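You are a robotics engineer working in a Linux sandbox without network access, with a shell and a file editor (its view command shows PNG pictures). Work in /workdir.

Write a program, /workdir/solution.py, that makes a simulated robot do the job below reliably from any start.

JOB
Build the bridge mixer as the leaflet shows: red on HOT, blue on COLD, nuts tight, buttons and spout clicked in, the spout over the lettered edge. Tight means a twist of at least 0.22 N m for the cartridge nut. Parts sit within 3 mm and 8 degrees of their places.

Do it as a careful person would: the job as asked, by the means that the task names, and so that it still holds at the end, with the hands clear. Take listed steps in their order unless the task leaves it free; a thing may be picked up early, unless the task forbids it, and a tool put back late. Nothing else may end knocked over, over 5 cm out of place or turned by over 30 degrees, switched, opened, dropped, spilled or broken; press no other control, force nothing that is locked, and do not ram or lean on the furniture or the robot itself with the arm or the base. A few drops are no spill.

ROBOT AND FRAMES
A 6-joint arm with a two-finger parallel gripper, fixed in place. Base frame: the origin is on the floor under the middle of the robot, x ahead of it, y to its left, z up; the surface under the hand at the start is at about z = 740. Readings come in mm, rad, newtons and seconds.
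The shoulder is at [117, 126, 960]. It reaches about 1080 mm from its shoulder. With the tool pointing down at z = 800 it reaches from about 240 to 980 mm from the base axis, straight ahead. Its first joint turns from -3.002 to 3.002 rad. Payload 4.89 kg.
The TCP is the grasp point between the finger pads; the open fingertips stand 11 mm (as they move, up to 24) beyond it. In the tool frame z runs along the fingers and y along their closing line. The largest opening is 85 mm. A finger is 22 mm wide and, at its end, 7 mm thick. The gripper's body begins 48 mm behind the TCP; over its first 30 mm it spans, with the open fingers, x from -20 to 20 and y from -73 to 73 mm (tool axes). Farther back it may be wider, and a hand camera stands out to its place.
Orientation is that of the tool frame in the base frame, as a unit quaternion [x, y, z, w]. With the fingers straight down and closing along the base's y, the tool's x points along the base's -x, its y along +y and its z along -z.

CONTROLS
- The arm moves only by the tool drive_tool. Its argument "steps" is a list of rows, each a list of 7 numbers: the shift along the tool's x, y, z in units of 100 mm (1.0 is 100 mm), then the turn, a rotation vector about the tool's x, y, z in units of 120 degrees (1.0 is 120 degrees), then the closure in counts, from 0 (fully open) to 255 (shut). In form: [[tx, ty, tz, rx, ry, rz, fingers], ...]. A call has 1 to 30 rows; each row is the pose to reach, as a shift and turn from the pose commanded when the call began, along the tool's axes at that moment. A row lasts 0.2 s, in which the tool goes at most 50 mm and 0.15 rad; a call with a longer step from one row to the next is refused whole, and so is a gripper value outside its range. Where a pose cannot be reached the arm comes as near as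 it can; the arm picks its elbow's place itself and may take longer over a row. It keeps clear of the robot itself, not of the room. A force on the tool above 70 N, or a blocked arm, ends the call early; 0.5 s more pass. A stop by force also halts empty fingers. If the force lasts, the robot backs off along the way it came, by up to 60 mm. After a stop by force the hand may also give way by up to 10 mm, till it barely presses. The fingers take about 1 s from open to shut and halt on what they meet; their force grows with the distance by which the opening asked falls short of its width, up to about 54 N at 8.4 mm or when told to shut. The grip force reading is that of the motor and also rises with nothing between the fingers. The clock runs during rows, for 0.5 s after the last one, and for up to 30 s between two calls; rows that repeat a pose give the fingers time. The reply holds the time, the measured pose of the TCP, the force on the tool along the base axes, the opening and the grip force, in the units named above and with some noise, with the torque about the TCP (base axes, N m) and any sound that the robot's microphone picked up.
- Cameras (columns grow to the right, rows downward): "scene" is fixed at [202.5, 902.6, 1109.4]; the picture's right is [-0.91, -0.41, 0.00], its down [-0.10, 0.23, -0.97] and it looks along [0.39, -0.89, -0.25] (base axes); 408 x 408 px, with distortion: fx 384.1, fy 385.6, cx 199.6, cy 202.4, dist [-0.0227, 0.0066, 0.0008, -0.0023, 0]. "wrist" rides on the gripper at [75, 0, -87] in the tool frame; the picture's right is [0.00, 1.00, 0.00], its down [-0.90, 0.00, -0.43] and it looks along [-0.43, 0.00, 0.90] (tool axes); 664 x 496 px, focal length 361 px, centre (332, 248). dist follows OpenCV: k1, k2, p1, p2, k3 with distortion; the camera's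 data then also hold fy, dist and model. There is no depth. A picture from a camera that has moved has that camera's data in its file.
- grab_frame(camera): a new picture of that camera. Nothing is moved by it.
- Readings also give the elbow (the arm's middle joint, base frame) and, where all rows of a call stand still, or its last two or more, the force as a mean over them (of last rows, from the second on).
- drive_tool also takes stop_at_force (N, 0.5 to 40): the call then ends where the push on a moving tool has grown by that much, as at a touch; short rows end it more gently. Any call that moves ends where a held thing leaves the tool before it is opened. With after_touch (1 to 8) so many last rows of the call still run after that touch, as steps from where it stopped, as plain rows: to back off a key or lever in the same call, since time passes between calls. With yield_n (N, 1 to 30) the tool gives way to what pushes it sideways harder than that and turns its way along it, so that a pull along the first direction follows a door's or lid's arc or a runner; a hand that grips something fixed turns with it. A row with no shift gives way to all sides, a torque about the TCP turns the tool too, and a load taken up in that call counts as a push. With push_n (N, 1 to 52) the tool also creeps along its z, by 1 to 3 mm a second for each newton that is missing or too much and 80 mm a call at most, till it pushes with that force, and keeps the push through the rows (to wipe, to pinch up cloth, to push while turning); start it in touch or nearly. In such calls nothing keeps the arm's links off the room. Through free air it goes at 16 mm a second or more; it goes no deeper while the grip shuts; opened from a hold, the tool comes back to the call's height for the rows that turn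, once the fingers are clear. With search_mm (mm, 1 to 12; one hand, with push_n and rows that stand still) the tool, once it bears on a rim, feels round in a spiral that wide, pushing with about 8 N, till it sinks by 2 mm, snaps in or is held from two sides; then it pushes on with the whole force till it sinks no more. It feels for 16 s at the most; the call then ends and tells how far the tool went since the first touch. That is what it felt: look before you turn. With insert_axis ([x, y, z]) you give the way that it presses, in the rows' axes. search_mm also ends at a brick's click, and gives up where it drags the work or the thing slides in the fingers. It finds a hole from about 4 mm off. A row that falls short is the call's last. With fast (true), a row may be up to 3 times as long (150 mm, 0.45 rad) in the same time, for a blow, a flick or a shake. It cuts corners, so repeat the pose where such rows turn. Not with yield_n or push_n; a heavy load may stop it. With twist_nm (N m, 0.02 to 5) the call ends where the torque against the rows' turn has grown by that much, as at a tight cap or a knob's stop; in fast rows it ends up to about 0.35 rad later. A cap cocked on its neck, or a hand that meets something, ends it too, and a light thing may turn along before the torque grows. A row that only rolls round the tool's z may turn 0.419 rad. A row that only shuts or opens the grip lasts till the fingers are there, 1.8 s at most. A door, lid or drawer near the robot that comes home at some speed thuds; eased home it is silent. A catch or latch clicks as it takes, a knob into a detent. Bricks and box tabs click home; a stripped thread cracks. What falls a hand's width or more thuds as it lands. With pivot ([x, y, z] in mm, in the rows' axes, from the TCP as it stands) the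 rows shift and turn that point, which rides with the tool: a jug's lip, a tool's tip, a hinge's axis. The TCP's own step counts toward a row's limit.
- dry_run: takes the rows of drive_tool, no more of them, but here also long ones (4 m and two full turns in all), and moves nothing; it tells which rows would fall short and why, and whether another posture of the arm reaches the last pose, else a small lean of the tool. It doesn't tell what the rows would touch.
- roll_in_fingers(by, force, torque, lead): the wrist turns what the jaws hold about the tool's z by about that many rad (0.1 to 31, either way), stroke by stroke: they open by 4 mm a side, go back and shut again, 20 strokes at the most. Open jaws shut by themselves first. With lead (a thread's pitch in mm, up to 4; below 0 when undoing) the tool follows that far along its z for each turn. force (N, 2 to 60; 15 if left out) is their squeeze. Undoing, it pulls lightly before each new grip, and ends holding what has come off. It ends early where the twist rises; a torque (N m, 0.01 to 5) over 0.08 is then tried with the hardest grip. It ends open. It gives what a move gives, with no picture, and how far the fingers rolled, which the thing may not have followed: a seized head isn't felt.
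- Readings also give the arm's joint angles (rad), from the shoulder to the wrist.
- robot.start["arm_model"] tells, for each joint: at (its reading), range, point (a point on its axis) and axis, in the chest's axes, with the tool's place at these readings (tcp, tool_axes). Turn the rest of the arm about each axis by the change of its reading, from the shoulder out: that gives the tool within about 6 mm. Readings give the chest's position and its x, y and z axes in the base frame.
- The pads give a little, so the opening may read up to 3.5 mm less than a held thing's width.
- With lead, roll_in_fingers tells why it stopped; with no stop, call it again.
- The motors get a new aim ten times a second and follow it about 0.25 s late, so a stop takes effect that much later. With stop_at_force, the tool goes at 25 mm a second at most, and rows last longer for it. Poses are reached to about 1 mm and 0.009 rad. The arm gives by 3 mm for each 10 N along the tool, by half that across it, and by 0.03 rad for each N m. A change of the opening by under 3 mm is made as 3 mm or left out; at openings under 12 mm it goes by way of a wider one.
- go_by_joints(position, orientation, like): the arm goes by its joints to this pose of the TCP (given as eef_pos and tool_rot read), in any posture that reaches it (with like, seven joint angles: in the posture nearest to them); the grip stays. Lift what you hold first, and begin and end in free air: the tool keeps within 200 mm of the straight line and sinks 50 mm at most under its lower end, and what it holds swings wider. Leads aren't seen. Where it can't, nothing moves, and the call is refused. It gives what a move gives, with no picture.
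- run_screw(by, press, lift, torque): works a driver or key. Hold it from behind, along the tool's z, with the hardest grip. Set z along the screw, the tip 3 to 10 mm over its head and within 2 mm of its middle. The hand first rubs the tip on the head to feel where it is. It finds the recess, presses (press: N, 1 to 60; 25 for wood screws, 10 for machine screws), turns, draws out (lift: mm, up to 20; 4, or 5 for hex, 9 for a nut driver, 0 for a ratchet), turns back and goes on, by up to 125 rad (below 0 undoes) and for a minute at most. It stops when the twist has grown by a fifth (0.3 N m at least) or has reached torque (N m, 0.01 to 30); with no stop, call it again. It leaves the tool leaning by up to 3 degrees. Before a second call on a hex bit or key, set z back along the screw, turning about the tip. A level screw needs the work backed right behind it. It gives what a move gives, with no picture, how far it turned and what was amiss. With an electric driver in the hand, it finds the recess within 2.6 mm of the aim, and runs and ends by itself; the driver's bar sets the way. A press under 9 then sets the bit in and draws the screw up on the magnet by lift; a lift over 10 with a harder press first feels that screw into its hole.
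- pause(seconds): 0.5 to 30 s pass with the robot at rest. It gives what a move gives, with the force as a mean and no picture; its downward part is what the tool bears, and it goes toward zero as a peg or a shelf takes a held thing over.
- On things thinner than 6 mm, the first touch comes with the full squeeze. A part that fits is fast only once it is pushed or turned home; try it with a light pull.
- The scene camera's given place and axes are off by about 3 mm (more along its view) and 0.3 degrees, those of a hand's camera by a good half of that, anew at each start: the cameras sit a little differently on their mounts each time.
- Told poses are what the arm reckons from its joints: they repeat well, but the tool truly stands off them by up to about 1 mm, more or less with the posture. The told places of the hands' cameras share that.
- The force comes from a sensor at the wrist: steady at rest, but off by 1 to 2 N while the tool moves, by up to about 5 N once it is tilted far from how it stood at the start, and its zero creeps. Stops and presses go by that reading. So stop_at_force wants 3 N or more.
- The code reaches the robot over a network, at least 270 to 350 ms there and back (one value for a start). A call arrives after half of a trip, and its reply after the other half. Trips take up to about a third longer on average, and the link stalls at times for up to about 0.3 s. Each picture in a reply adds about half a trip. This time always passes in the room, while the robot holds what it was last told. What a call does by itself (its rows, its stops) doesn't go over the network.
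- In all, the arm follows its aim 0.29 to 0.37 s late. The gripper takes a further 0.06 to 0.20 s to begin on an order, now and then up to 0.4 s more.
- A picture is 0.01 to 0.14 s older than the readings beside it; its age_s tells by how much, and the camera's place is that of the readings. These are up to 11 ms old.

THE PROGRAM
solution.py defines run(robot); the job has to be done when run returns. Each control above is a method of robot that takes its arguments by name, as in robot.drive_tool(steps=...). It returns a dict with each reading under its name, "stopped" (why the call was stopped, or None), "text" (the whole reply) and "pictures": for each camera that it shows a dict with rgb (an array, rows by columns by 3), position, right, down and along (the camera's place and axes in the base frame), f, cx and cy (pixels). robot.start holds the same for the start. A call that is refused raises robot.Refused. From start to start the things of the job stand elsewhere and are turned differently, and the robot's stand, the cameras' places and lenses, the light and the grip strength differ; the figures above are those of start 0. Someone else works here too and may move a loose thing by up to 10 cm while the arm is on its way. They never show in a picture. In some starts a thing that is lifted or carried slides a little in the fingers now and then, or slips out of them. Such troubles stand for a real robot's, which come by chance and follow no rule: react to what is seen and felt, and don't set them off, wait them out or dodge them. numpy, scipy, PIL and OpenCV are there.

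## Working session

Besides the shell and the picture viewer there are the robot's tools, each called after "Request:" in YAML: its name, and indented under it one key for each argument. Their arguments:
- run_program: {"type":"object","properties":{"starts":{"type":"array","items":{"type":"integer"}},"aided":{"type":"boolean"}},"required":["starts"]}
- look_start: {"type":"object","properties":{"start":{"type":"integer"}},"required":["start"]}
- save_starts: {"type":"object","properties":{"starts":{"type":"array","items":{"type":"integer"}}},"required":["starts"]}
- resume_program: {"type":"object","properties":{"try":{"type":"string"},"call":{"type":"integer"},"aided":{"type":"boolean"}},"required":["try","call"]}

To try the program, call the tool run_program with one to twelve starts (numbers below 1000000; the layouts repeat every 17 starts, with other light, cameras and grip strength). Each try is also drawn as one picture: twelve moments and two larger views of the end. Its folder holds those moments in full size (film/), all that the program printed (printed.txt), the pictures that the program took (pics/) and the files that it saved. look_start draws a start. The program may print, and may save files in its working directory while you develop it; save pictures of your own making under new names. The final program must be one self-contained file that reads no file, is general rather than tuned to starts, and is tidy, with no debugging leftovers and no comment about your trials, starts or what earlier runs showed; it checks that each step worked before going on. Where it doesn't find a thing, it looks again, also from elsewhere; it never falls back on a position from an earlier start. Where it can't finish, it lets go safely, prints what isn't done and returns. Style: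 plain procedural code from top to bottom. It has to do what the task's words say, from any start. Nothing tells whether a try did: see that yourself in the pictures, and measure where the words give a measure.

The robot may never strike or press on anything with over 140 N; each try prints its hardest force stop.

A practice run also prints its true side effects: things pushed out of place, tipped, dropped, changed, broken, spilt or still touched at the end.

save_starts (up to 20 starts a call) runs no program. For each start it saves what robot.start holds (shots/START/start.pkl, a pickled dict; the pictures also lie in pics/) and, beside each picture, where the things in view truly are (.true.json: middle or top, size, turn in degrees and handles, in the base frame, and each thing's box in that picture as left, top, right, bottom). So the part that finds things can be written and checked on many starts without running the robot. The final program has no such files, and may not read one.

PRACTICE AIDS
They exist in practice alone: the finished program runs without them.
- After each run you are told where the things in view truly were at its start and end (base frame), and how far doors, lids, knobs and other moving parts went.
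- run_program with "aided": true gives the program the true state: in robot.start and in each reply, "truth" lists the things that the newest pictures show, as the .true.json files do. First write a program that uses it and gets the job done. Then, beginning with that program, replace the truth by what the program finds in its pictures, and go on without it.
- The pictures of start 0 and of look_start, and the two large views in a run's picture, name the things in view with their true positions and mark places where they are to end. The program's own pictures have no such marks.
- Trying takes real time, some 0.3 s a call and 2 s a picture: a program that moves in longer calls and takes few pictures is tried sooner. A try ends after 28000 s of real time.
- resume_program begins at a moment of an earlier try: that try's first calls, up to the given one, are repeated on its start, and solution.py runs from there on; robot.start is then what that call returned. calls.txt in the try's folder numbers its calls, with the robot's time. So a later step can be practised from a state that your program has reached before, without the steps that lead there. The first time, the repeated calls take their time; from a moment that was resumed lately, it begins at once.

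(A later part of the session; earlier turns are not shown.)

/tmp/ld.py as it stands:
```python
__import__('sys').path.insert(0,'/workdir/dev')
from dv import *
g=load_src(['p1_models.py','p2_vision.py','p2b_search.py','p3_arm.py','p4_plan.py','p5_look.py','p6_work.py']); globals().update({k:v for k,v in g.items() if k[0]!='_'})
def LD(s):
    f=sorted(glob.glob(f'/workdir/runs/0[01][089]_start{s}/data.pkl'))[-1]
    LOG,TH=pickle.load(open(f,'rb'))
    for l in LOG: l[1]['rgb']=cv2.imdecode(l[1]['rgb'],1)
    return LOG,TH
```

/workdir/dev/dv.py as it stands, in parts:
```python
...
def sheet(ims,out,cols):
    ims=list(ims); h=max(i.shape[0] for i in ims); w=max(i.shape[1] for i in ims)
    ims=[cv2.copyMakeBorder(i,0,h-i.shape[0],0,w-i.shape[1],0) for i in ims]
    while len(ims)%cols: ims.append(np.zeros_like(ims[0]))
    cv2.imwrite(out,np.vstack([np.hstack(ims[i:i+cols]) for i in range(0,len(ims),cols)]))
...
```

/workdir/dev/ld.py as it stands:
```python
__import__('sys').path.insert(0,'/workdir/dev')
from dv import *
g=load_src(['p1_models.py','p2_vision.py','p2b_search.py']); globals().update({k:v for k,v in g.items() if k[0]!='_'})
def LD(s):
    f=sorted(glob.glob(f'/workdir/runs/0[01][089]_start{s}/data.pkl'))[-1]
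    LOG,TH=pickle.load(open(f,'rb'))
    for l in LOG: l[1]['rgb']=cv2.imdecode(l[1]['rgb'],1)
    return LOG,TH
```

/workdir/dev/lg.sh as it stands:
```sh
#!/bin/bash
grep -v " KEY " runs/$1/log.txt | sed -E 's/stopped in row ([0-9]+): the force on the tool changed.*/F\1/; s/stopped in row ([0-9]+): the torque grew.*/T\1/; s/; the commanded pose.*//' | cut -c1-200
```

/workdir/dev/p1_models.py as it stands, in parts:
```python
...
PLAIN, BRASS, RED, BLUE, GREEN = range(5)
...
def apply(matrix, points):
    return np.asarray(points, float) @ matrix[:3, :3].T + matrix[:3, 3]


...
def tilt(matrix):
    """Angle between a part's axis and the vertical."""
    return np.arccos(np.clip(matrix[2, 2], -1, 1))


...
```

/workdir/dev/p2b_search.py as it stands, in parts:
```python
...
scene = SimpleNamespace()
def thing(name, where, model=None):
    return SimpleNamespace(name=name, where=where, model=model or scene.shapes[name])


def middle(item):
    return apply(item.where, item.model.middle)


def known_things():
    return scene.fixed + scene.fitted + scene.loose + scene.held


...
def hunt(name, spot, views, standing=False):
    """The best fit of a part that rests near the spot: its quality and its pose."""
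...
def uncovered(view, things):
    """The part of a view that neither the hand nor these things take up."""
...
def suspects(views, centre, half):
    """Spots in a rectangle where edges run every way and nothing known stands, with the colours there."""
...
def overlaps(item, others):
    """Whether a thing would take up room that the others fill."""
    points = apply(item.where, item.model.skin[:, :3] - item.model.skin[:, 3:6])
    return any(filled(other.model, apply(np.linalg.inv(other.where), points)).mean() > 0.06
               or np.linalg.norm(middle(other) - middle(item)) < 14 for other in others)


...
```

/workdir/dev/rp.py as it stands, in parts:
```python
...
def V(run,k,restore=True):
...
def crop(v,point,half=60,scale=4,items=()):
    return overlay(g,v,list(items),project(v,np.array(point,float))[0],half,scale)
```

```bash
cd /workdir; bash dev/lg.sh 013_start5 | grep -v -E "base shift|stroke|above|^.{4} p[0-9]+ in " | cut -c1-170
```

```text
  26 p8 base (759.8 85.5 750.7) mount (-0.9 -1.1 -0.8) leaflet (998.9 85.9 738.7)
  90 p23 stock missing ['red cartridge'] real 157
 207 p47 stock missing [] real 282
 244 p49 inspect red cartridge 0.45 0.45 0.45 moved (0.1 0.0 -0.9) ERR(-0.1 0.9 -1.9) tilt 84/84 yaw-1
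 244 p49 grasp PARK w14 p67 l17 o16 (594.9 -241.1 751.1)
 250 p50 near red cartridge 0.50 0.42 moved (0.1 -0.0 0.1) ERR(0.0 0.9 -1.8) tilt 85/84 yaw+10
 256 p50 width 14.90 14.60
 263 p51 hold w14.9 q0.39 ERR(-1.5 1.1 -0.4) tilt 0/1 yaw-4 firm (-0.0 0.0 0.0)(0.0 0.4 -0.0) q0.41 slid (-1.5 0.0 1.5)(0.0 0.5 0.1) q0.49 
 267 p51 set down (-0.2 -0.4 0.6) F2
 277 p53 inspect red cartridge 0.55 0.55 0.55 moved (0.7 0.6 -0.6) ERR(-0.2 0.2 -1.2) tilt 0/0 yaw-2
 277 p53 grasp direct w8 p0 l0 o16 (519.8 -233.7 773.8)
 282 p54 near red cartridge 0.49 0.52 moved (-0.1 -0.2 -0.0) ERR(-0.2 0.1 -1.3) tilt 0/0 yaw-1
 287 p54 width 7.90 8
 295 p54 TEXT ['heard: thud']
 295 p54 TESTDROP (519.8 -233.9 773.7) (629.3 -53.1 913.6) 89.87
 310 p59 stock missing [] real 366
 310 p59 TROUBLE test drop
 318 p61 inspect red cartridge 0.48 0.48 0.48 moved (-0.2 0.2 0.9) ERR(-0.8 0.7 -0.8) tilt 82/84 yaw-22
 318 p61 grasp PARK w8 p37 l45 o16 (612.2 -216.3 752.2)
 324 p62 near red cartridge 0.53 0.48 moved (0.3 0.1 -0.1) ERR(-0.5 0.8 -0.9) tilt 84/84 yaw+0
 330 p62 width 7.90 8
 339 p63 hold w7.9 q0.43 ERR(0.1 0.2 -0.6) tilt 0/0 yaw+0 firm (-0.1 0.1 -0.1)(-0.0 0.3 0.2) q0.48 slid (-0.1 0.1 -0.3)(-0.0 0.4 0.6) q0.51 
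 342 p63 set down (0.1 -1.2 0.6) F2
 352 p65 inspect red cartridge 0.55 0.54 0.55 moved (-0.8 0.7 -0.6) ERR(0.5 0.6 -1.3) tilt 0/0 yaw+0
 352 p65 grasp direct w8 p0 l0 o16 (538.5 -234.4 773.8)
 356 p66 near red cartridge 0.51 0.53 moved (-0.0 -0.0 0.0) ERR(0.5 0.6 -1.2) tilt 0/0 yaw+0
 362 p66 width 7.90 8
 368 p67 hold w7.9 q0.40 ERR(-0.0 0.1 -1.5) tilt 0/0 yaw+0 firm (0.1 0.0 0.1)(-0.0 0.0 0.0) q0.45 slid (-0.6 0.0 1.6)(-0.0 0.4 0.0) q0.48 
 375 p67 lowered -0.75 (0.6 -0.5) (-2.7 -0.5 15.5) None
 378 p68 sits red cartridge 0.42 (-0.0 0.0 -1.9) 0.28 0.00 moved (0.2 0.6 -1.2) ERR(0.1 0.6 -3.2) tilt 0/0 yaw+0
 378 p68 ===== done red cartridge
 385 p70 inspect blue cartridge 0.63 0.61 0.63 moved (-0.0 0.1 -0.5) ERR(0.1 0.6 -2.1) tilt 0/0 yaw-1
 385 p70 grasp direct w8 p7 l8 o16 (942.1 242.6 784.9)
 389 p71 near blue cartridge 0.54 0.60 moved (-0.1 -0.0 -0.0) ERR(-0.0 0.6 -2.1) tilt 0/0 yaw-2
 395 p71 width 7.90 8
 405 p71 TESTDROP (942.0 242.6 784.9) (787.9 44.3 919.0) 93.46
 420 p76 stock missing ['blue cartridge'] real 482
 420 p76 TROUBLE test drop
 505 p100 stock missing [] real 593
 540 p102 inspect blue cartridge 0.59 0.58 0.59 moved (0.0 0.2 -0.4) ERR(-0.7 0.8 -1.6) tilt 0/0 yaw+1
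 540 p102 grasp direct w8 p0 l0 o16 (801.3 60.8 807.4)
 545 p103 near blue cartridge 0.56 0.57 moved (0.2 0.0 0.0) ERR(-0.5 0.9 -1.6) tilt 0/0 yaw+1
 551 p103 width 7.90 8
 557 p104 hold w7.9 q0.47 ERR(-0.3 0.7 -1.1) tilt 0/1 yaw+0 firm (-0.1 -0.0 -0.1)(-0.0 0.3 0.0) q0.40 slid (-0.4 -0.0 -0.3)(-0.0 1.4 -0.0) q0.42 
 563 p104 lowered -0.13 (0.8 -0.3) (-2.8 -0.5 16.9) None
 567 p105 sits blue cartridge 0.47 (-0.0 -0.1 1.9) 0.17 0.00 moved (-0.2 0.1 2.1) ERR(-0.4 0.5 0.7) tilt 0/0 yaw+0
 567 p105 ===== done blue cartridge
 574 p107 inspect nut 0.72 0.71 0.72 moved (-1.1 0.0 0.4) ERR(-0.6 0.4 -1.2) tilt 0/0
 574 p107 grasp direct w34 p0 l0 o16 (596.4 202.4 746.8)
 580 p108 near nut 0.63 0.71 moved (0.0 -0.0 0.0) ERR(-0.6 0.4 -1.2) tilt 0/0
 585 p108 width 33.30 34
 593 p108 TEXT ['heard: thud']
 593 p108 TESTDROP (596.4 202.4 746.8) (759.9 162.2 918.7) 138.38
 608 p113 stock missing [] real 699
 608 p113 TROUBLE test drop
 616 p115 inspect nut 0.65 0.66 0.66 moved (-0.5 -0.3 0.6) ERR(-0.3 0.7 -2.1) tilt 36/36
 616 p115 grasp direct w34 p0 l36 o16 (641.7 190.7 754.9)
 620 p116 near nut 0.63 0.61 moved (-0.0 -0.1 0.7) ERR(-0.3 0.6 -1.4) tilt 35/36
 625 p116 width 33.70 34
 631 p117 hold w33.7 q0.47 ERR(-1.1 -0.0 -0.8) tilt 0/1 firm (0.2 0.0 0.2)(0.0 -0.4 0.0) q0.55 slid (-0.1 0.0 0.4)(0.0 -1.4 0.0) q0.59 
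 638 p117 lowered 0.49 (-0.3 -0.4) (0.0 -0.5 0.0) F3
 700 p118 sits nut 0.68 (-0.2 -0.2 0.0) 0.17 0.00 moved (0.8 0.1 -5.0) ERR(-0.3 0.3 -1.1) tilt 0/0
 700 p118 ===== done nut
 708 p120 inspect nut 0.66 0.65 0.66 moved (-0.4 -0.1 -0.1) ERR(-0.7 0.4 -1.8) tilt 23/25
 708 p120 grasp direct w34 p0 l23 o16 (733.3 -267.6 753.2)
 714 p121 near nut 0.60 0.64 moved (0.1 0.0 -0.1) ERR(-0.7 0.5 -1.9) tilt 24/25
 719 p121 width 34.00 34
 726 p121 TEXT ['heard: thud']
 726 p121 TESTDROP (733.3 -267.5 753.1) (747.9 -113.3 897.9) 115.37
 742 p126 stock missing [] real 954
 742 p126 TROUBLE test drop
 749 p128 inspect nut 0.68 0.68 0.68 moved (-0.2 0.2 0.0) ERR(-0.5 0.8 -1.2) tilt 0/0
 749 p128 grasp direct w34 p0 l0 o16 (742.5 -172.2 758.8)
 754 p129 near nut 0.61 0.68 moved (-0.0 -0.0 0.0) ERR(-0.5 0.8 -1.2) tilt 0/0
 760 p129 width 33.70 34
 765 p130 hold w33.7 q0.48 ERR(-0.3 0.5 -1.0) tilt 0/0 firm (0.1 0.0 0.2)(0.0 0.2 -0.0) q0.51 slid (-0.1 0.0 0.6)(-0.0 1.6 0.0) q0.57 
 773 p130 lowered 0.11 (0.2 -0.4) (0.1 0.0 0.8) F3
 833 p131 sits nut 0.68 (-0.0 -0.2 -0.0) 0.10 0.00 moved (0.2 0.1 -4.6) ERR(-0.4 0.3 -1.2) tilt 0/0
 833 p131 ===== done nut
 841 p133 inspect shroud 0.58 0.59 0.59 moved (-0.7 0.1 0.1) ERR(-0.7 0.5 -1.2) tilt 0/0
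 841 p133 grasp direct w42 p0 l0 o16 (671.3 350.5 767.8)
 846 p134 near shroud 0.58 0.56 moved (0.1 -0.1 -0.0) ERR(-0.7 0.4 -1.2) tilt 0/0
 852 p134 width 41.20 42
 860 p134 TEXT ['heard: thud']
 860 p134 TESTDROP (671.3 350.4 767.8) (742.3 200.2 906.9) 127.86
 875 p139 stock missing [] real 1206
 875 p139 TROUBLE test drop
 884 p141 inspect shroud 0.52 0.52 0.52 moved (-0.6 -0.2 0.4) ERR(-0.6 0.6 -1.2) tilt 0/0
 884 p141 grasp direct w42 p0 l0 o16 (710.4 267.6 767.8)
 891 p142 near shroud 0.39 0.51 moved (0.1 0.0 -0.0) ERR(-0.5 0.7 -1.2) tilt 0/0
 897 p142 width 41.90 42
 903 p143 hold w41.9 q0.48 ERR(-0.8 -0.0 -0.9) tilt 0/0 firm (0.1 0.1 0.2)(0.0 -0.3 -0.0) q0.62 slid (0.1 0.1 0.2)(-0.0 -0.4 -0.0) q0.62 
 911 p143 lowered 0.06 (0.0 0.5) (0.5 -0.5 0.1) F3
 914 p144 sits shroud 0.49 (-0.3 0.7 -0.1) 0.28 0.00 moved (0.4 0.2 -0.2) ERR(-0.4 0.3 -1.4) tilt 0/0
 914 p144 ===== done shroud
 922 p146 inspect shroud 0.54 0.56 0.56 moved (-0.1 -0.0 -0.7) ERR(-0.4 0.8 -1.3) tilt 0/0
 922 p146 grasp direct w42 p0 l0 o16 (784.6 -85.2 767.7)
 928 p147 near shroud 0.49 0.51 moved (0.2 -0.1 -0.0) ERR(-0.2 0.8 -1.3) tilt 0/0
 934 p147 width 41.60 42
 943 p147 TESTDROP (784.8 -85.2 767.7) (763.9 -7.5 913.9) 134.51
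 958 p152 stock missing ['shroud'] real 1327
 958 p152 TROUBLE test drop
1045 p176 stock missing [] real 1461
1081 p178 inspect shroud 0.31 0.34 0.34 moved (0.3 0.2 2.2) ERR(4.3 -1.0 4.5) tilt 39/136
1081 p178 grasp PARK w42 p37 l1 o16 (801.3 -278.0 764.5)
1086 p179 near shroud 0.31 0.32 moved (-0.2 0.1 -0.1) ERR(4.2 -0.9 4.4) tilt 37/136
1092 p179 width 41.60 42
1098 p180 hold w41.6 q0.19 ERR(0.2 0.5 6.2) tilt 0/172 firm (-0.0 0.0 0.0)(-0.0 -0.0 0.0) q0.19 slid (-0.1 -0.0 -0.1)(-0.0 -2.2 -0.2) q0.23 
1102 p180 set down (0.5 -0.9 9.1) F2
1111 p182 inspect shroud 0.43 0.66 0.66 moved (-1.8 0.7 -9.1) 
1111 p182 grasp PARK w42 p135 l45 o16 (537.8 -234.1 755.8)
1119 p183 near shroud 0.45 0.66 moved (-0.0 -0.0 0.0) 
1125 p183 width 42.20 42
1133 p184 hold w42.2 q0.39 ERR(-0.1 0.6 0.6) tilt 90/90 firm (0.2 0.0 0.1)(0.0 0.3 -0.0) q0.50 slid (0.4 0.0 -0.1)(0.0 0.5 -0.1) q0.51 
1137 p184 set down (-0.8 -0.5 1.7) F2
1147 p186 inspect shroud 0.24 0.25 0.25 moved (-6.9 -6.4 1.7) ERR(-0.3 -5.0 3.0) tilt 16/90
1163 p190 stock missing [] real 1583
1173 p192 inspect shroud 0.17 0.23 0.23 moved (1.0 5.4 -4.2) ERR(-163.3 -41.3 -3.6) tilt 90/90
1188 p196 stock missing ['shroud'] real 1611
1188 p196 TROUBLE it is not to be seen
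1277 p220 stock missing [] real 1748
1315 p222 inspect shroud 0.45 0.23 0.45 moved (-0.1 0.1 0.4) ERR(0.1 1.0 -0.9) tilt 89/90
1315 p222 grasp PARK w42 p59 l29 o16 (532.1 -175.0 759.1)
1320 p223 near shroud 0.60 0.45 moved (0.0 0.0 0.1) ERR(0.1 1.0 -0.8) tilt 89/90
1326 p223 width 40.90 42
1334 p224 hold w40.9 q0.42 ERR(-0.7 0.9 0.7) tilt 0/0 firm (-0.1 0.0 -0.2)(0.0 0.3 0.2) q0.42 slid (-0.3 0.0 -0.0)(0.0 0.7 0.6) q0.46 
1338 p224 set down (-0.0 0.2 1.8) F2
1348 p226 inspect shroud 0.48 0.48 0.48 moved (-0.0 0.2 -1.8) ERR(0.2 1.3 -1.3) tilt 0/0
1348 p226 grasp direct w42 p0 l0 o16 (539.2 -233.7 755.7)
1353 p227 near shroud 0.53 0.45 moved (0.0 -0.2 -0.0) ERR(0.3 1.1 -1.3) tilt 0/0
1359 p227 width 42.20 42
1365 p228 hold w42.2 q0.63 ERR(-0.8 0.2 -1.6) tilt 0/0 firm (0.0 0.0 -0.0)(0.0 0.1 -0.0) q0.63 slid (0.2 0.0 -0.2)(0.0 -0.2 0.0) q0.64 
1373 p228 lowered -0.36 (-0.2 0.0) (-0.3 -0.3 0.6) F3
1376 p229 sits shroud 0.50 (-0.4 0.0 -0.2) 0.12 0.00 moved (0.1 0.1 0.2) ERR(-0.8 0.6 -1.4) tilt 0/0
1376 p229 ===== done shroud
1385 p231 inspect handle 0.52 0.52 0.52 moved (-0.6 0.1 -0.3) ERR(-0.9 0.2 -1.3) tilt 0/0 yaw+0
1385 p231 grasp direct w36 p0 l0 o16 (774.1 448.2 747.7)
1390 p232 near handle 0.47 0.48 moved (0.3 0.1 -1.2) ERR(-0.6 0.2 -2.5) tilt 0/0 yaw+0
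1396 p232 width 36.00 36
1404 p232 TEXT ['heard: thud']
1404 p232 TESTDROP (774.4 448.2 746.5) (760.4 163.8 918.8) 139.34
1419 p237 stock missing [] real 1907
1419 p237 TROUBLE test drop
1429 p239 inspect handle 0.42 0.44 0.44 moved (-2.0 -1.2 0.6) ERR(-1.2 0.6 -1.3) tilt 0/0 yaw+0
1429 p239 grasp direct w36 p0 l0 o16 (699.8 270.6 759.7)
1435 p240 near handle 0.56 0.43 moved (0.1 -0.0 0.0) ERR(-1.2 0.5 -1.2) tilt 0/0 yaw+0
1440 p240 width 36.00 36
1446 p241 hold w36.0 q0.26 ERR(0.1 0.1 -0.7) tilt 0/0 yaw+0 firm (0.4 0.0 0.3)(0.0 -0.2 -0.0) q0.59 slid (0.6 0.0 0.1)(0.0 -0.3 -0.0) q0.60 
1452 p241 lowered 0.04 (-0.1 -0.5) (0.2 -0.4 0.5) F1
1455 p242 sits handle 0.53 (-0.2 -0.1 -0.0) 0.35 0.10 moved (0.1 0.1 -0.1) ERR(-0.3 0.5 -1.3) tilt 0/0 yaw+0
1455 p242 ===== done handle
1463 p244 inspect handle 0.46 0.46 0.46 moved (-0.6 -0.5 -0.8) ERR(-0.3 1.2 -2.6) tilt 28/28 yaw+0
1463 p244 grasp direct w36 p7 l21 o16 (895.7 -264.8 754.4)
1469 p245 near handle 0.46 0.46 moved (0.3 -0.1 -0.3) ERR(-0.0 1.1 -2.9) tilt 27/28 yaw+0
1475 p245 width 36.00 36
1483 p245 TESTDROP (896.0 -264.9 754.1) (822.3 -120.0 895.7) 115.15
1499 p250 stock missing [] real 2017
1499 p250 TROUBLE test drop
1508 p252 inspect handle 0.58 0.58 0.58 moved (-0.3 0.2 -0.4) ERR(-0.1 0.8 -1.3) tilt 0/0 yaw+0
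1508 p252 grasp direct w36 p0 l0 o16 (862.9 -110.2 759.7)
1513 p253 near handle 0.57 0.55 moved (0.0 0.0 0.0) ERR(-0.0 0.9 -1.3) tilt 0/0 yaw+0
1519 p253 width 36.00 36
1524 p254 hold w36.0 q0.36 ERR(0.0 0.8 -1.1) tilt 0/0 yaw+0 firm (0.3 0.0 0.3)(0.0 -0.2 0.1) q0.60 slid (0.3 0.0 0.3)(0.0 -0.3 0.1) q0.60 
1531 p254 lowered -0.01 (0.5 0.3) (0.3 0.0 0.6) F1
1533 p255 sits handle 0.53 (0.2 0.5 -0.1) 0.20 0.17 moved (-0.0 0.1 -0.1) ERR(-0.1 0.0 -1.3) tilt 0/0 yaw+0
1533 p255 ===== done handle
1541 p257 inspect red button 0.76 0.78 0.78 moved (-0.1 0.1 -0.7) ERR(-0.1 0.7 -2.0) tilt 1/0
1541 p257 grasp direct w21 p7 l6 o16 (903.9 124.7 756.0)
1546 p258 near red button 0.69 0.75 moved (-0.1 -0.1 -0.0) ERR(-0.2 0.6 -2.0) tilt 0/0
1552 p258 width 20.80 21.00
1559 p258 TESTDROP (903.8 124.6 756.0) (763.8 163.9 915.7) 137.51
1575 p263 stock missing [] real 2113
1575 p263 TROUBLE test drop
1583 p265 inspect red button 0.69 0.70 0.70 moved (-0.2 -0.1 0.1) ERR(-0.3 0.5 -1.1) tilt 0/0
1583 p265 grasp direct w21 p0 l0 o16 (810.7 137.5 778.9)
1588 p266 near red button 0.66 0.69 moved (0.0 0.0 -0.0) ERR(-0.2 0.5 -1.1) tilt 0/0
1593 p266 width 20.80 21.00
1598 p267 hold w20.8 q0.54 ERR(-0.5 0.6 -1.1) tilt 0/0 firm (-0.1 0.0 0.0)(0.0 0.1 -0.0) q0.55 slid (-1.4 0.0 1.7)(-0.0 -1.1 -0.0) q0.71 
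1604 p267 lowered 1.00 (0.1 -0.2) (-0.4 -0.4 0.9) F1
1615 p267 TEXT ['heard: snap']
1615 p267 pressed (0.1 -0.4 -0.5) (-4.3 -2.1 23.4) True
1616 p268 sits red button 0.58 (0.2 -0.1 -1.9) 0.10 0.00 moved (0.7 -0.4 -1.9) ERR(0.2 0.4 -3.2) tilt 0/0
1616 p268 ===== done red button
1624 p270 inspect blue button 0.80 0.79 0.80 moved (-0.4 0.1 0.3) ERR(-0.4 0.8 -0.9) tilt 0/0
1624 p270 grasp direct w21 p0 l0 o16 (931.6 199.8 757.1)
1629 p271 near blue button 0.56 0.76 moved (-0.1 -0.1 -0.0) ERR(-0.5 0.6 -0.9) tilt 0/0
1634 p271 width 20.50 21.00
1642 p271 TEXT ['heard: thud']
1642 p271 TESTDROP (931.5 199.6 757.1) (760.6 6.6 915.8) 138.41
1657 p276 stock missing ['blue button'] real 2224
1657 p276 TROUBLE test drop
1744 p300 stock missing ['blue button'] real 2346
1744 p300 TROUBLE it is not to be seen
1860 p324 stock missing ['blue button'] real 2482
1860 p324 TROUBLE it is not to be seen
1975 p348 stock missing ['blue button'] real 2620
1975 p348 TROUBLE it is not to be seen
2091 p372 stock missing ['blue button'] real 2757
2091 p372 TROUBLE it is not to be seen
2207 p396 stock missing ['blue button'] real 2893
2207 p396 TROUBLE it is not to be seen
2322 p420 stock missing ['blue button'] real 3028
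2322 p420 TROUBLE it is not to be seen
2438 p444 stock missing ['blue button'] real 3159
2438 p444 TROUBLE it is not to be seen
2554 p468 stock missing ['blue button'] real 3297
2554 p468 TROUBLE it is not to be seen
2588 p468 end real 3316
```

```bash
cd /workdir && bash dev/lg.sh 013_start7 | grep -v -E "base shift|stroke|above|^.{4} p[0-9]+ in " | cut -c1-170; cat dev/rp.py
```

```text
  27 p8 base (760.7 84.3 752.8) mount (-1.4 -0.8 -4.9) leaflet (1000.0 100.6 740.8)
  90 p23 stock missing [] real 184
 128 p25 inspect red cartridge 0.55 0.54 0.55 moved (0.1 0.1 0.6) ERR(0.6 -0.7 0.8) tilt 0/0 yaw+0
 128 p25 grasp direct w8 p0 l0 o16 (603.6 -209.7 775.8)
 134 p26 near red cartridge 0.50 0.52 moved (-0.1 0.0 -0.0) ERR(0.5 -0.7 0.8) tilt 0/0 yaw+0
 139 p26 width 8.10 8
 148 p26 TESTDROP (603.5 -209.7 775.8) (714.9 52.1 919.5) 93.25
 164 p31 stock missing [] real 240
 164 p31 TROUBLE test drop
 172 p33 inspect red cartridge 0.47 0.46 0.47 moved (-0.3 0.2 1.1) ERR(0.4 -0.7 0.1) tilt 108/106 yaw-8
 172 p33 grasp PARK w14 p67 l41 o16 (619.4 1.3 753.1)
 177 p34 near red cartridge 0.49 0.45 moved (-0.1 0.2 0.4) ERR(0.3 -0.5 0.5) tilt 108/106 yaw-12
 182 p34 width 30.40 14.60
 184 p34 TROUBLE the grasp missed
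 191 p36 inspect red cartridge 0.46 0.45 0.46 moved (0.3 -0.1 -0.3) ERR(0.7 -0.6 0.2) tilt 107/106 yaw-4
 191 p36 grasp PARK w14 p67 l40 o16 (619.7 1.4 753.2)
 196 p37 near red cartridge 0.48 0.45 moved (-0.0 0.1 -0.0) ERR(0.7 -0.6 0.2) tilt 107/106 yaw-7
 201 p37 width 30.40 14.60
 203 p37 TROUBLE the grasp missed
 210 p39 inspect red cartridge 0.46 0.46 0.46 moved (-0.1 0.0 0.1) ERR(0.6 -0.5 0.3) tilt 107/106 yaw-5
 210 p39 grasp PARK w14 p67 l40 o16 (619.6 1.5 753.3)
 216 p40 near red cartridge 0.51 0.46 moved (-0.1 0.1 0.2) ERR(0.5 -0.4 0.5) tilt 107/106 yaw-8
 222 p40 width 14.90 14.60
 231 p41 hold w14.9 q0.22 ERR(-0.2 -1.4 -0.1) tilt 0/1 yaw+5 firm (-0.4 -0.0 -0.4)(-0.0 0.1 -0.2) q0.32 slid (-0.5 -0.0 -0.5)(-0.0 0.2 -0.9) q0.37 
 235 p41 set down (-0.0 -0.3 -1.0) F2
 245 p43 inspect red cartridge 0.56 0.56 0.57 moved (0.1 0.4 1.0) ERR(0.2 -1.0 0.8) tilt 0/0 yaw+0
 245 p43 grasp direct w8 p0 l0 o16 (541.2 4.0 775.8)
 250 p44 near red cartridge 0.57 0.57 moved (-0.0 -0.1 0.0) ERR(0.1 -1.1 0.8) tilt 0/0 yaw+0
 255 p44 width 8.10 8
 261 p45 hold w8.1 q0.40 ERR(0.6 -0.5 1.4) tilt 0/0 yaw+0 firm (0.1 -0.1 0.1)(0.0 0.0 -0.0) q0.41 slid (0.1 -0.0 0.2)(0.0 -0.0 -0.0) q0.39 
 268 p45 lowered 0.15 (0.2 0.2) (-4.5 -0.4 17.6) None
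 271 p46 sits red cartridge 0.43 (0.1 0.0 2.1) 0.30 0.00 moved (-0.3 -0.2 1.9) ERR(0.7 -0.5 2.8) tilt 0/0 yaw+0
 271 p46 ===== done red cartridge
 278 p48 inspect blue cartridge 0.52 0.54 0.54 moved (-0.5 -0.3 -0.1) ERR(1.0 -0.6 0.8) tilt 0/0 yaw-4
 278 p48 grasp direct w8 p0 l0 o16 (864.0 130.4 787.8)
 283 p49 near blue cartridge 0.56 0.51 moved (-0.2 -0.1 0.0) ERR(0.8 -0.7 0.8) tilt 0/0 yaw-2
 289 p49 width 8.10 8
 296 p49 TESTDROP (863.8 130.3 787.8) (804.8 59.6 917.9) 91.78
 311 p54 stock missing [] real 393
 311 p54 TROUBLE test drop
 319 p56 inspect blue cartridge 0.56 0.57 0.57 moved (0.1 0.1 -0.5) ERR(0.7 -0.3 0.8) tilt 0/0 yaw-5
 319 p56 grasp direct w8 p0 l0 o16 (828.7 87.7 787.8)
 324 p57 near blue cartridge 0.52 0.58 moved (0.0 -0.2 0.0) ERR(0.7 -0.5 0.8) tilt 0/0 yaw-2
 329 p57 width 8.10 8
 335 p58 hold w8.1 q0.34 ERR(1.1 -0.5 0.5) tilt 0/0 yaw+1 firm (0.0 -0.1 -0.0)(0.0 0.5 -0.0) q0.38 slid (-0.0 -0.1 0.1)(0.0 1.1 -0.1) q0.40 
 342 p58 lowered -0.15 (0.8 -0.0) (-0.4 2.0 16.4) None
 345 p59 sits blue cartridge 0.47 (0.1 0.1 -1.9) 0.14 0.00 moved (0.1 0.0 -1.7) ERR(1.2 -0.6 -1.1) tilt 0/1 yaw+0
 345 p59 ===== done blue cartridge
 352 p61 inspect nut 0.65 0.65 0.65 moved (-0.0 0.1 0.7) ERR(0.9 -0.6 0.9) tilt 0/0
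 352 p61 grasp direct w34 p0 l0 o16 (668.9 244.4 760.9)
 358 p62 near nut 0.64 0.65 moved (-0.1 0.0 -0.0) ERR(0.8 -0.6 0.8) tilt 0/0
 363 p62 width 33.20 34
 370 p62 TESTDROP (668.8 244.4 760.8) (761.9 162.1 918.5) 136.35
 386 p67 stock missing [] real 484
 386 p67 TROUBLE test drop
 393 p69 inspect nut 0.54 0.55 0.55 moved (0.3 0.1 0.1) ERR(1.7 -1.1 0.9) tilt 179/180
 393 p69 grasp PARK w34 p150 l29 o16 (680.7 225.9 760.9)
 402 p70 near nut 0.62 0.51 moved (0.0 0.0 0.0) ERR(1.7 -1.1 0.9) tilt 179/180
 407 p70 width 34.10 34
 417 p71 hold w34.1 q0.55 ERR(0.5 -1.2 0.2) tilt 89/90 firm (-0.1 -0.0 -0.0)(-0.0 -0.3 0.0) q0.59 slid (-0.8 -0.1 0.8)(-0.0 -0.7 0.3) q0.60 
 420 p71 set down (1.4 -0.3 -1.3) F2
 430 p73 inspect nut 0.62 0.62 0.62 moved (3.2 0.1 0.8) ERR(1.0 -0.4 0.2) tilt 89/90
 430 p73 grasp PARK w34 p45 l44 o16 (545.0 263.6 757.2)
 437 p74 near nut 0.60 0.58 moved (-0.2 0.1 0.1) ERR(0.7 -0.4 0.3) tilt 89/90
 442 p74 width 34.10 34
 449 p74 TEXT ['heard: thud']
 449 p74 STOP stopped in row 15: the held thing left the tool
 449 p74 TROUBLE stopped in row 15: the held thing left the tool
 465 p79 stock missing [] real 577
 475 p81 inspect nut 0.64 0.65 0.65 moved (-0.2 -0.3 -0.1) 
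 475 p81 grasp PARK w34 p150 l30 o16 (591.5 252.6 748.9)
 486 p82 near nut 0.59 0.64 moved (-0.0 0.0 -0.0) 
 491 p82 width 34.10 34
 500 p83 hold w34.1 q0.57 ERR(0.5 -0.4 0.8) tilt 90/90 firm (-0.0 -0.0 0.1)(0.0 -0.2 -0.1) q0.58 slid (-0.7 -0.1 1.0)(-0.0 -0.6 0.1) q0.62 
 504 p83 set down (0.1 -0.4 -0.3) F2
 514 p85 inspect nut 0.64 0.64 0.64 moved (6.3 0.3 -1.0) ERR(0.6 -0.3 -0.5) tilt 89/90
 514 p85 grasp PARK w34 p59 l29 o16 (546.6 283.7 756.5)
 520 p86 near nut 0.65 0.59 moved (-0.3 -0.1 0.4) ERR(0.3 -0.4 -0.1) tilt 88/90
 526 p86 width 33.20 34
 535 p87 hold w33.2 q0.51 ERR(-0.3 -0.5 0.4) tilt 0/1 firm (-0.2 -0.1 -0.0)(-0.0 -0.1 -0.2) q0.61 slid (-0.5 -0.1 0.5)(-0.0 -0.6 -1.5) q0.63 
 538 p87 set down (0.1 0.4 0.2) F2
 548 p89 inspect nut 0.62 0.63 0.63 moved (0.7 -0.2 -0.2) ERR(0.9 -0.2 0.9) tilt 0/0
 548 p89 grasp direct w34 p0 l0 o16 (500.9 323.8 748.9)
 554 p90 near nut 0.67 0.60 moved (-0.1 0.1 -0.0) ERR(0.7 -0.1 0.8) tilt 0/0
 559 p90 width 34.40 34
 566 p91 hold w34.4 q0.44 ERR(0.3 0.0 1.0) tilt 0/0 firm (0.1 -0.1 0.0)(-0.0 -0.6 -0.0) q0.55 slid (0.1 -0.1 -0.1)(-0.0 -1.6 -0.1) q0.51 
 573 p91 lowered 0.00 (0.0 0.3) (-0.1 0.1 1.7) F3
 633 p92 sits nut 0.67 (0.4 -0.4 1.7) 0.12 0.00 moved (0.3 -0.8 -2.8) ERR(0.9 -1.1 2.6) tilt 0/0
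 633 p92 ===== done nut
 642 p94 inspect nut 0.66 0.66 0.66 moved (-0.3 -0.1 -0.9) ERR(0.8 -1.2 0.4) tilt 35/35
 642 p94 grasp direct w34 p7 l28 o16 (675.8 -264.2 756.4)
 647 p95 near nut 0.52 0.62 moved (-0.0 0.2 0.3) ERR(0.8 -1.0 0.8) tilt 35/35
 652 p95 width 34.10 34
 660 p95 TESTDROP (675.8 -264.0 756.8) (697.0 -200.0 889.5) 100.08
 675 p100 stock missing [] real 896
 675 p100 TROUBLE test drop
 682 p102 inspect nut 0.68 0.68 0.68 moved (-0.3 0.2 0.2) ERR(0.1 -0.4 0.3) tilt 0/0
 682 p102 grasp direct w34 p0 l0 o16 (692.1 -211.4 760.3)
 688 p103 near nut 0.67 0.62 moved (-0.0 0.0 0.5) ERR(0.1 -0.4 0.8) tilt 0/0
 693 p103 width 34.10 34
 699 p104 hold w34.1 q0.40 ERR(1.0 0.1 0.3) tilt 0/0 firm (0.2 -0.0 0.2)(-0.0 -0.1 0.0) q0.50 slid (0.1 -0.1 0.3)(-0.0 -1.8 -0.0) q0.55 
 707 p104 lowered -0.01 (0.1 0.4) (-0.1 0.0 1.3) F3
 769 p105 sits nut 0.63 (-0.6 -0.3 1.8) 0.06 0.00 moved (-0.2 -0.6 -2.7) ERR(0.4 -1.0 2.7) tilt 0/0
 769 p105 ===== done nut
 777 p107 inspect shroud 0.41 0.42 0.42 moved (0.2 -0.1 0.4) ERR(1.4 -0.8 0.8) tilt 0/0
 777 p107 grasp direct w42 p0 l0 o16 (941.4 -9.8 769.8)
 782 p108 near shroud 0.53 0.35 moved (-0.4 0.2 0.0) ERR(1.0 -0.7 0.8) tilt 0/0
 789 p108 width 41.20 42
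 797 p108 TESTDROP (941.0 -9.7 769.8) (762.3 161.8 921.1) 139.79
 812 p113 stock missing [] real 1160
 812 p113 TROUBLE test drop
 820 p115 inspect shroud 0.50 0.49 0.50 moved (-0.3 -0.4 0.2) ERR(0.7 -0.2 0.8) tilt 0/0
 820 p115 grasp direct w42 p0 l0 o16 (909.7 61.8 769.8)
 825 p116 near shroud 0.51 0.49 moved (0.0 0.0 -0.0) ERR(0.7 -0.1 0.8) tilt 0/0
 831 p116 width 42.50 42
 837 p117 hold w42.5 q0.46 ERR(1.1 -0.4 0.5) tilt 0/0 firm (0.1 -0.1 0.1)(0.0 -0.2 0.0) q0.56 slid (0.3 -0.1 -0.3)(0.0 -1.1 0.0) q0.56 
 845 p117 lowered -0.19 (-0.5 0.1) (-0.3 0.0 1.0) F3
 847 p118 sits shroud 0.45 (-0.4 0.4 -0.1) 0.15 0.00 moved (-0.1 -0.1 0.1) ERR(0.2 -0.2 0.7) tilt 0/0
 847 p118 ===== done shroud
 857 p120 inspect shroud 0.64 0.64 0.64 moved (0.4 0.1 -0.4) ERR(1.6 0.0 0.3) tilt 23/23
 857 p120 grasp direct w42 p0 l23 o16 (721.6 440.0 764.3)
 863 p121 near shroud 0.61 0.58 moved (-0.3 -0.2 0.5) ERR(1.4 -0.1 0.8) tilt 23/23
 869 p121 width 41.90 42
 878 p121 TESTDROP (721.4 439.9 764.8) (753.1 93.7 909.7) 127.28
 894 p126 stock missing ['shroud'] real 1264
 894 p126 TROUBLE test drop
 980 p150 stock missing ['shroud'] real 1395
 980 p150 TROUBLE it is not to be seen
1095 p174 stock missing ['shroud'] real 1541
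1095 p174 TROUBLE it is not to be seen
1210 p198 stock missing ['shroud'] real 1689
1210 p198 TROUBLE it is not to be seen
1325 p222 stock missing ['shroud'] real 1837
1325 p222 TROUBLE it is not to be seen
1440 p246 stock missing ['shroud'] real 1982
1440 p246 TROUBLE it is not to be seen
1556 p270 stock missing ['shroud'] real 2125
1556 p270 TROUBLE it is not to be seen
1670 p294 stock missing ['shroud'] real 2258
1670 p294 TROUBLE it is not to be seen
1785 p318 stock missing ['shroud'] real 2398
1785 p318 TROUBLE it is not to be seen
1819 p318 end real 2419
exec(open('/tmp/ld.py').read())
scene.clutter=[]; scene.shapes=build_shapes(); HOLD=holders()
def V(run,k,restore=True):
    d=pickle.load(open(f'/workdir/runs/{run}/v{k:03d}.pkl','rb')); p=dict(d['meta'],rgb=cv2.imdecode(d['jpg'],1))
    if restore:
        scene.base=d['base']; arm.shoulder=np.array([60,0,960.]); arm.tool=arm.aim=d['tool']; arm.width=d['width']; arm.mount_error=d['mount']
        for key,items in d['state'].items():
            out=[]; h=0
            for n,w,ih in items:
                it=thing(n,w,HOLD[h][0] if n=='holder' else None); h+=n=='holder'; it.in_hand=ih; out.append(it)
            setattr(scene,key,out)
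    v=make_view(p,d['tool'],d['width'],d['mount']); v.truth=d['truth']; v.tool=d['tool']; return v
def crop(v,point,half=60,scale=4,items=()):
    return overlay(g,v,list(items),project(v,np.array(point,float))[0],half,scale)
```

View /workdir/runs/013_start5/film.png

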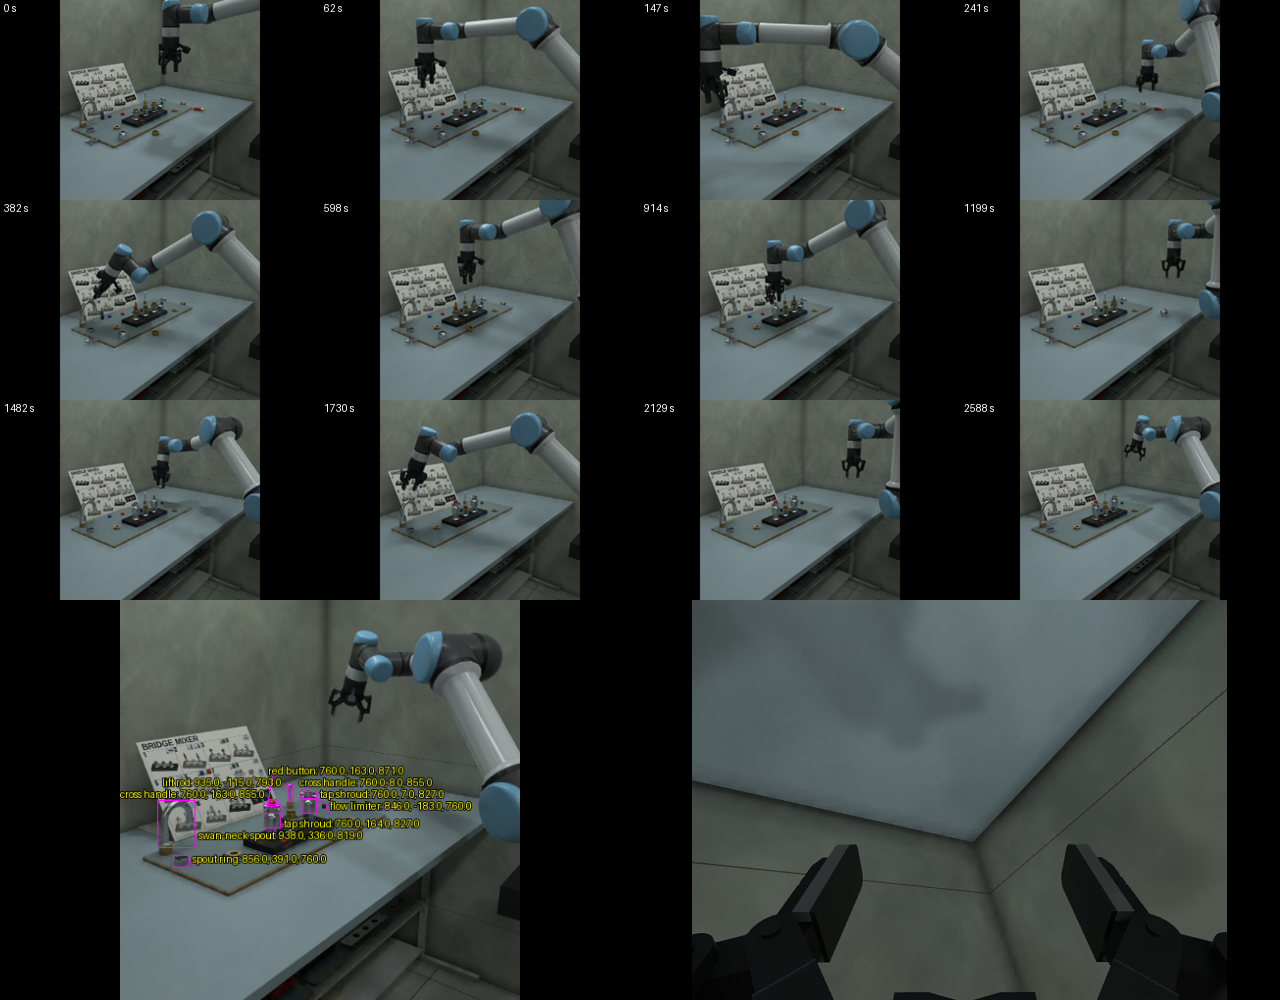

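```bash
cd /workdir && export OMP_NUM_THREADS=1 OPENBLAS_NUM_THREADS=1 && python3 - <<'E'
import pickle,glob
for run,name,k0 in (('013_start5','blue button',271),('013_start7','tap shroud',121)):
    seen={}
    for f in sorted(glob.glob(f'runs/{run}/v*.pkl')):
        k=int(f[-7:-4])
        if k<=k0: continue
        d=pickle.load(open(f,'rb'))
        for t in d['truth']:
            if t['name']==name: seen.setdefault((tuple(round(x) for x in t['centre']),round(t['tilt'])),[]).append(k)
    for a,b in seen.items(): print(run,a,b[:30])
E
```

```text
013_start5 ((798, 48, 780), 0) [272, 273, 274, 275, 276, 277, 278, 279, 280, 281, 282, 283, 284, 285, 286, 287, 288, 289, 290, 291, 292, 293, 294, 295, 296, 297, 298, 299, 300, 301]
013_start7 ((553, -239, 761), 90) [122]
013_start7 ((760, 163, 827), 0) [122]
```

```bash
cd /workdir && export OMP_NUM_THREADS=1 OPENBLAS_NUM_THREADS=1 && cat /tmp/ld.py; python3 - <<'E'
exec(open('dev/rp.py').read())
ims=[]
for k in (273,274,275,276):
    v=V('013_start5',k); ims.append(crop(v,(798,48,780),60,3))
for k in (122,123,124,125):
    v=V('013_start7',k); ims.append(cv2.resize(v.rgb,(360,360)) if k!=122 else crop(v,(553,-239,761),60,3)); print(k,[(t['name'],[round(x) for x in t['centre']]) for t in v.truth if 'shroud' in t['name']])
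sheet(ims,'/tmp/a.png',4)
E
```

```text
__import__('sys').path.insert(0,'/workdir/dev')
from dv import *
g=load_src(['p1_models.py','p2_vision.py','p2b_search.py','p3_arm.py','p4_plan.py','p5_look.py','p6_work.py']); globals().update({k:v for k,v in g.items() if k[0]!='_'})
def LD(s):
    f=sorted(glob.glob(f'/workdir/runs/0[01][089]_start{s}/data.pkl'))[-1]
    LOG,TH=pickle.load(open(f,'rb'))
    for l in LOG: l[1]['rgb']=cv2.imdecode(l[1]['rgb'],1)
    return LOG,TH
122 [('tap shroud', [553, -239, 761]), ('tap shroud', [760, 163, 827])]
123 []
124 []
125 []
```

View /tmp/a.png

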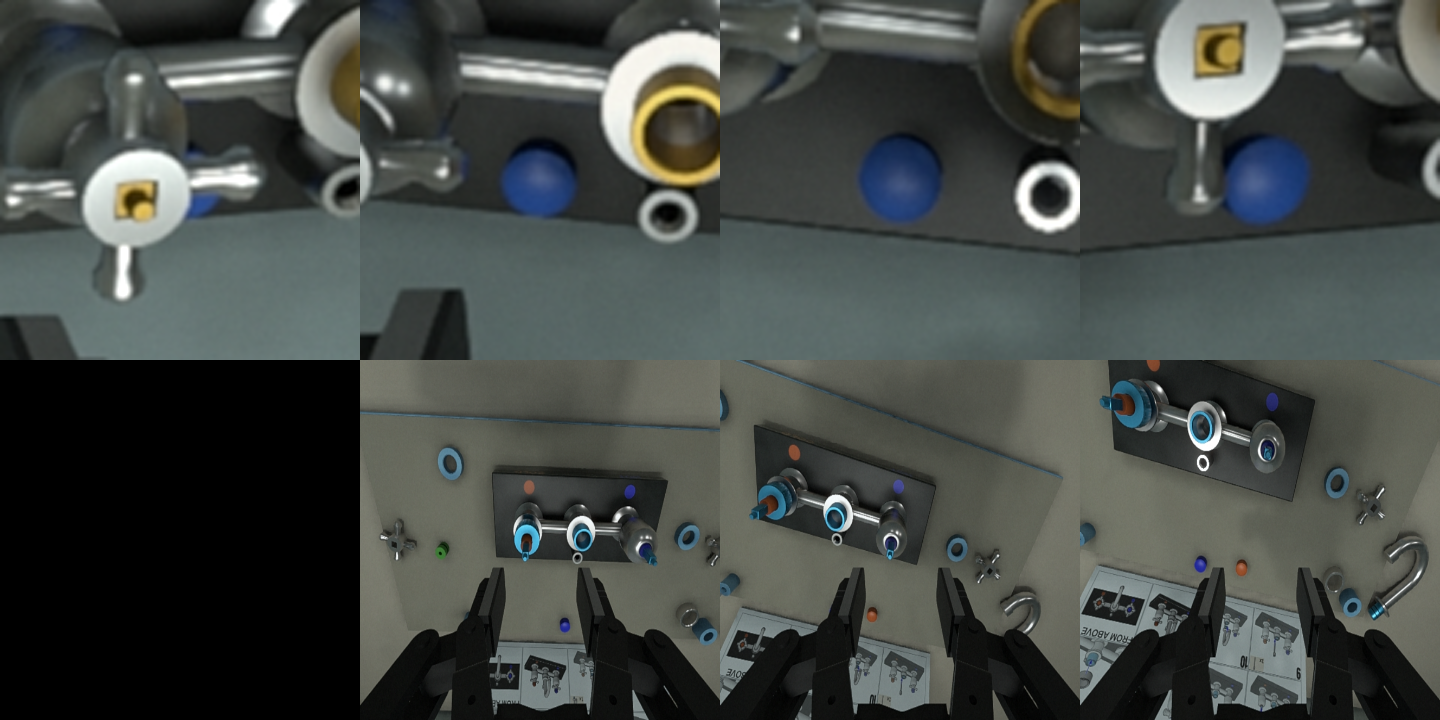

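```bash
cd /workdir && cat dev/dv.py; ls runs/013_start7 | grep -v pkl; ls runs/013_start7/film
```

```text
import sys,pickle,glob,json,time,os
import numpy as np, cv2
def load_src(parts):
    src=''.join(open('/workdir/dev/'+p).read() for p in parts)
    g={}; exec(compile(src,'src','exec'),g); return g
def overlay(g,view,items,centre=None,half=60,scale=4,mask=False):
    if centre is None: centre=g['project'](view,g['apply'](items[0][1],items[0][0].middle))[0]
    c=np.rint(centre).astype(int); im=view.rgb[...,::-1].copy()
    if mask: im[~view.free]=im[~view.free]//2+[60,0,60]
    im=cv2.copyMakeBorder(im,1000,1000,1000,1000,0)
    c=c.clip(-500,1000)
    im=im[c[1]+1000-half:c[1]+1000+half,c[0]+1000-half:c[0]+1000+half]
    im=cv2.resize(im,None,fx=scale,fy=scale,interpolation=cv2.INTER_CUBIC)
    for m,T in items:
        _,px,n=g['outline'](m,T,view)
        for p in (px-c+half+0.5)*scale-0.5: cv2.circle(im,tuple(np.rint(p*16).astype(int)),14,(255,0,255),-1,cv2.LINE_AA,4)
    return im
def sheet(ims,out,cols):
    ims=list(ims); h=max(i.shape[0] for i in ims); w=max(i.shape[1] for i in ims)
    ims=[cv2.copyMakeBorder(i,0,h-i.shape[0],0,w-i.shape[1],0) for i in ims]
    while len(ims)%cols: ims.append(np.zeros_like(ims[0]))
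    cv2.imwrite(out,np.vstack([np.hstack(ims[i:i+cols]) for i in range(0,len(ims),cols)]))
def fit_dims(g,build,par,groups,calib=False,iters=(6,4,3,2,2),slack=(8,8,8,.3,.3,.3),sig=3):
    """groups: list of [T,views,slack]; fits the params (dict) and poses."""
    from scipy.spatial import cKDTree
    keys=list(par); par=dict(par); err=np.eye(4); p0=dict(par)
    for reach in iters:
        m=build(**par); ms=[build(**{**par,k:par[k]+0.2}) for k in keys]
        n=len(keys)+6*len(groups)+6; rows=[];off=[];ws=[]
        for gi,G in enumerate(groups):
            T=G[0]; piv=T[:3,3]
            for v in G[1]:
                P,px,nr=g['outline'](m,T,v); k=g['lookup'](v.free,px); px,nr=px[k],nr[k]
                p,s,o,w=g['edge_equations'](m,T,v,reach)
                if not len(o): continue
                J=np.zeros((len(o),n))
                for j,m2 in enumerate(ms):
                    P2,px2,nr2=g['outline'](m2,T,v)
                    d,i=cKDTree(np.c_[P2,3*g['doubled'](nr2)]).query(np.c_[p,3*g['doubled'](nr)])
                    x=((px2[i]-px)*g['unit'](nr+nr2[i]*np.sign((nr*nr2[i]).sum(1))[:,None])).sum(1)/0.2
                    J[:,j]=np.where((d<1.6)&(abs(x)<6),x,0)
                a=len(keys)+6*gi; J[:,a:a+6]=np.c_[s,np.cross(p-piv,s)]
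                Rc=v.camera[:3,:3]; J[:,-6:]=np.c_[-s@Rc,-np.cross(p-v.camera[:3,3],s)@Rc]
                rows.append(J);off.append(o);ws.append(w)
        pr=[sig/10]*len(keys)+sum([list(G[2]) for G in groups],[])+([2,2,2,.005,.005,.005] if calib else [1e-6]*6)
        st=g['solve'](np.vstack(rows),np.concatenate(off),np.concatenate(ws),np.diag(np.array(pr)**-2.),np.zeros(n),reach)
        for j,k in enumerate(keys): par[k]+=st[j]
        E=g['pose'](st[-6:-3],g['turn'](st[-3:],1)); err=err@E; seen=set()
        for gi,G in enumerate(groups):
            a=len(keys)+6*gi; G[0]=g['nudged'](G[0],st[a:a+6],G[0][:3,3].copy())
            for v in G[1]:
                if id(v) not in seen: v.camera=v.camera@E; seen.add(id(v))
    m=build(**par)
    print({k:round(float(v),2) for k,v in par.items()})
    for G in groups: print('  ',G[0][:3,3].round(2),np.degrees(g['rotvec'](G[0][:3,:3])).round(1),np.round(g['match'](m,G[0],G[1]),2))
    return m,err
calls.txt
film
film.png
log.txt
pics
printed.txt
solution.py
00_0s.png
01_47s.png
02_134s.png
03_188s.png
04_308s.png
05_428s.png
06_655s.png
07_899s.png
08_1129s.png
09_1322s.png
10_1636s.png
11_1820s.png
```

```bash
cd /workdir && export OMP_NUM_THREADS=1 OPENBLAS_NUM_THREADS=1 && python3 - <<'E'
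exec(open('dev/rp.py').read())
vs=[V('013_start5',k) for k in (273,274,275,276)]
print([ (i.name) for i in scene.loose],[ (i.name) for i in scene.fitted],[ (i.name) for i in scene.held])
s=suspects(vs,np.array([790,40,752.]),(160,170))
for e in s[:12]: print(e[0],e[1].round(),round(e[2],3))
f,w=hunt('blue button',np.array([798,48,786.]),vs); print(f,w[:3,3],tilt(w))
print(overlaps(thing('blue button',w),known_things()))
for o in known_things(): print(o.name, overlaps(thing('blue button',w),[o]), np.linalg.norm(middle(o)-apply(w,scene.shapes['blue button'].middle)).round())
ims=[]
for v in vs:
    im=v.rgb[...,::-1].copy(); fr=uncovered(v,known_things()); im[~fr]=im[~fr]//2+[60,0,60]; im[v.colours==BLUE]=(255,255,0); ims.append(im)
sheet(ims,'/tmp/a.png',2)
sheet([cv2.imread(f'runs/013_start7/film/{n}') for n in ('06_655s.png','07_899s.png','11_1820s.png')],'/tmp/b.png',3)
E
```

```text
['spout', 'lift rod', 'limiter', 'ring'] ['red cartridge', 'blue cartridge', 'nut', 'nut', 'shroud', 'shroud', 'handle', 'handle', 'red button'] []
0.7425105260252638 [797.55459317  48.18481297 773.04546574] 0.025163510802864476
False
base False 54.0
holder False 191.0
holder False 239.0
holder False 214.0
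holder False 357.0
leaflet False 313.0
red cartridge False 132.0
blue cartridge False 79.0
nut False 128.0
nut False 70.0
shroud False 131.0
shroud False 72.0
handle False 142.0
handle False 92.0
red button False 150.0
spout False 323.0
lift rod False 213.0
limiter False 237.0
ring False 349.0
```

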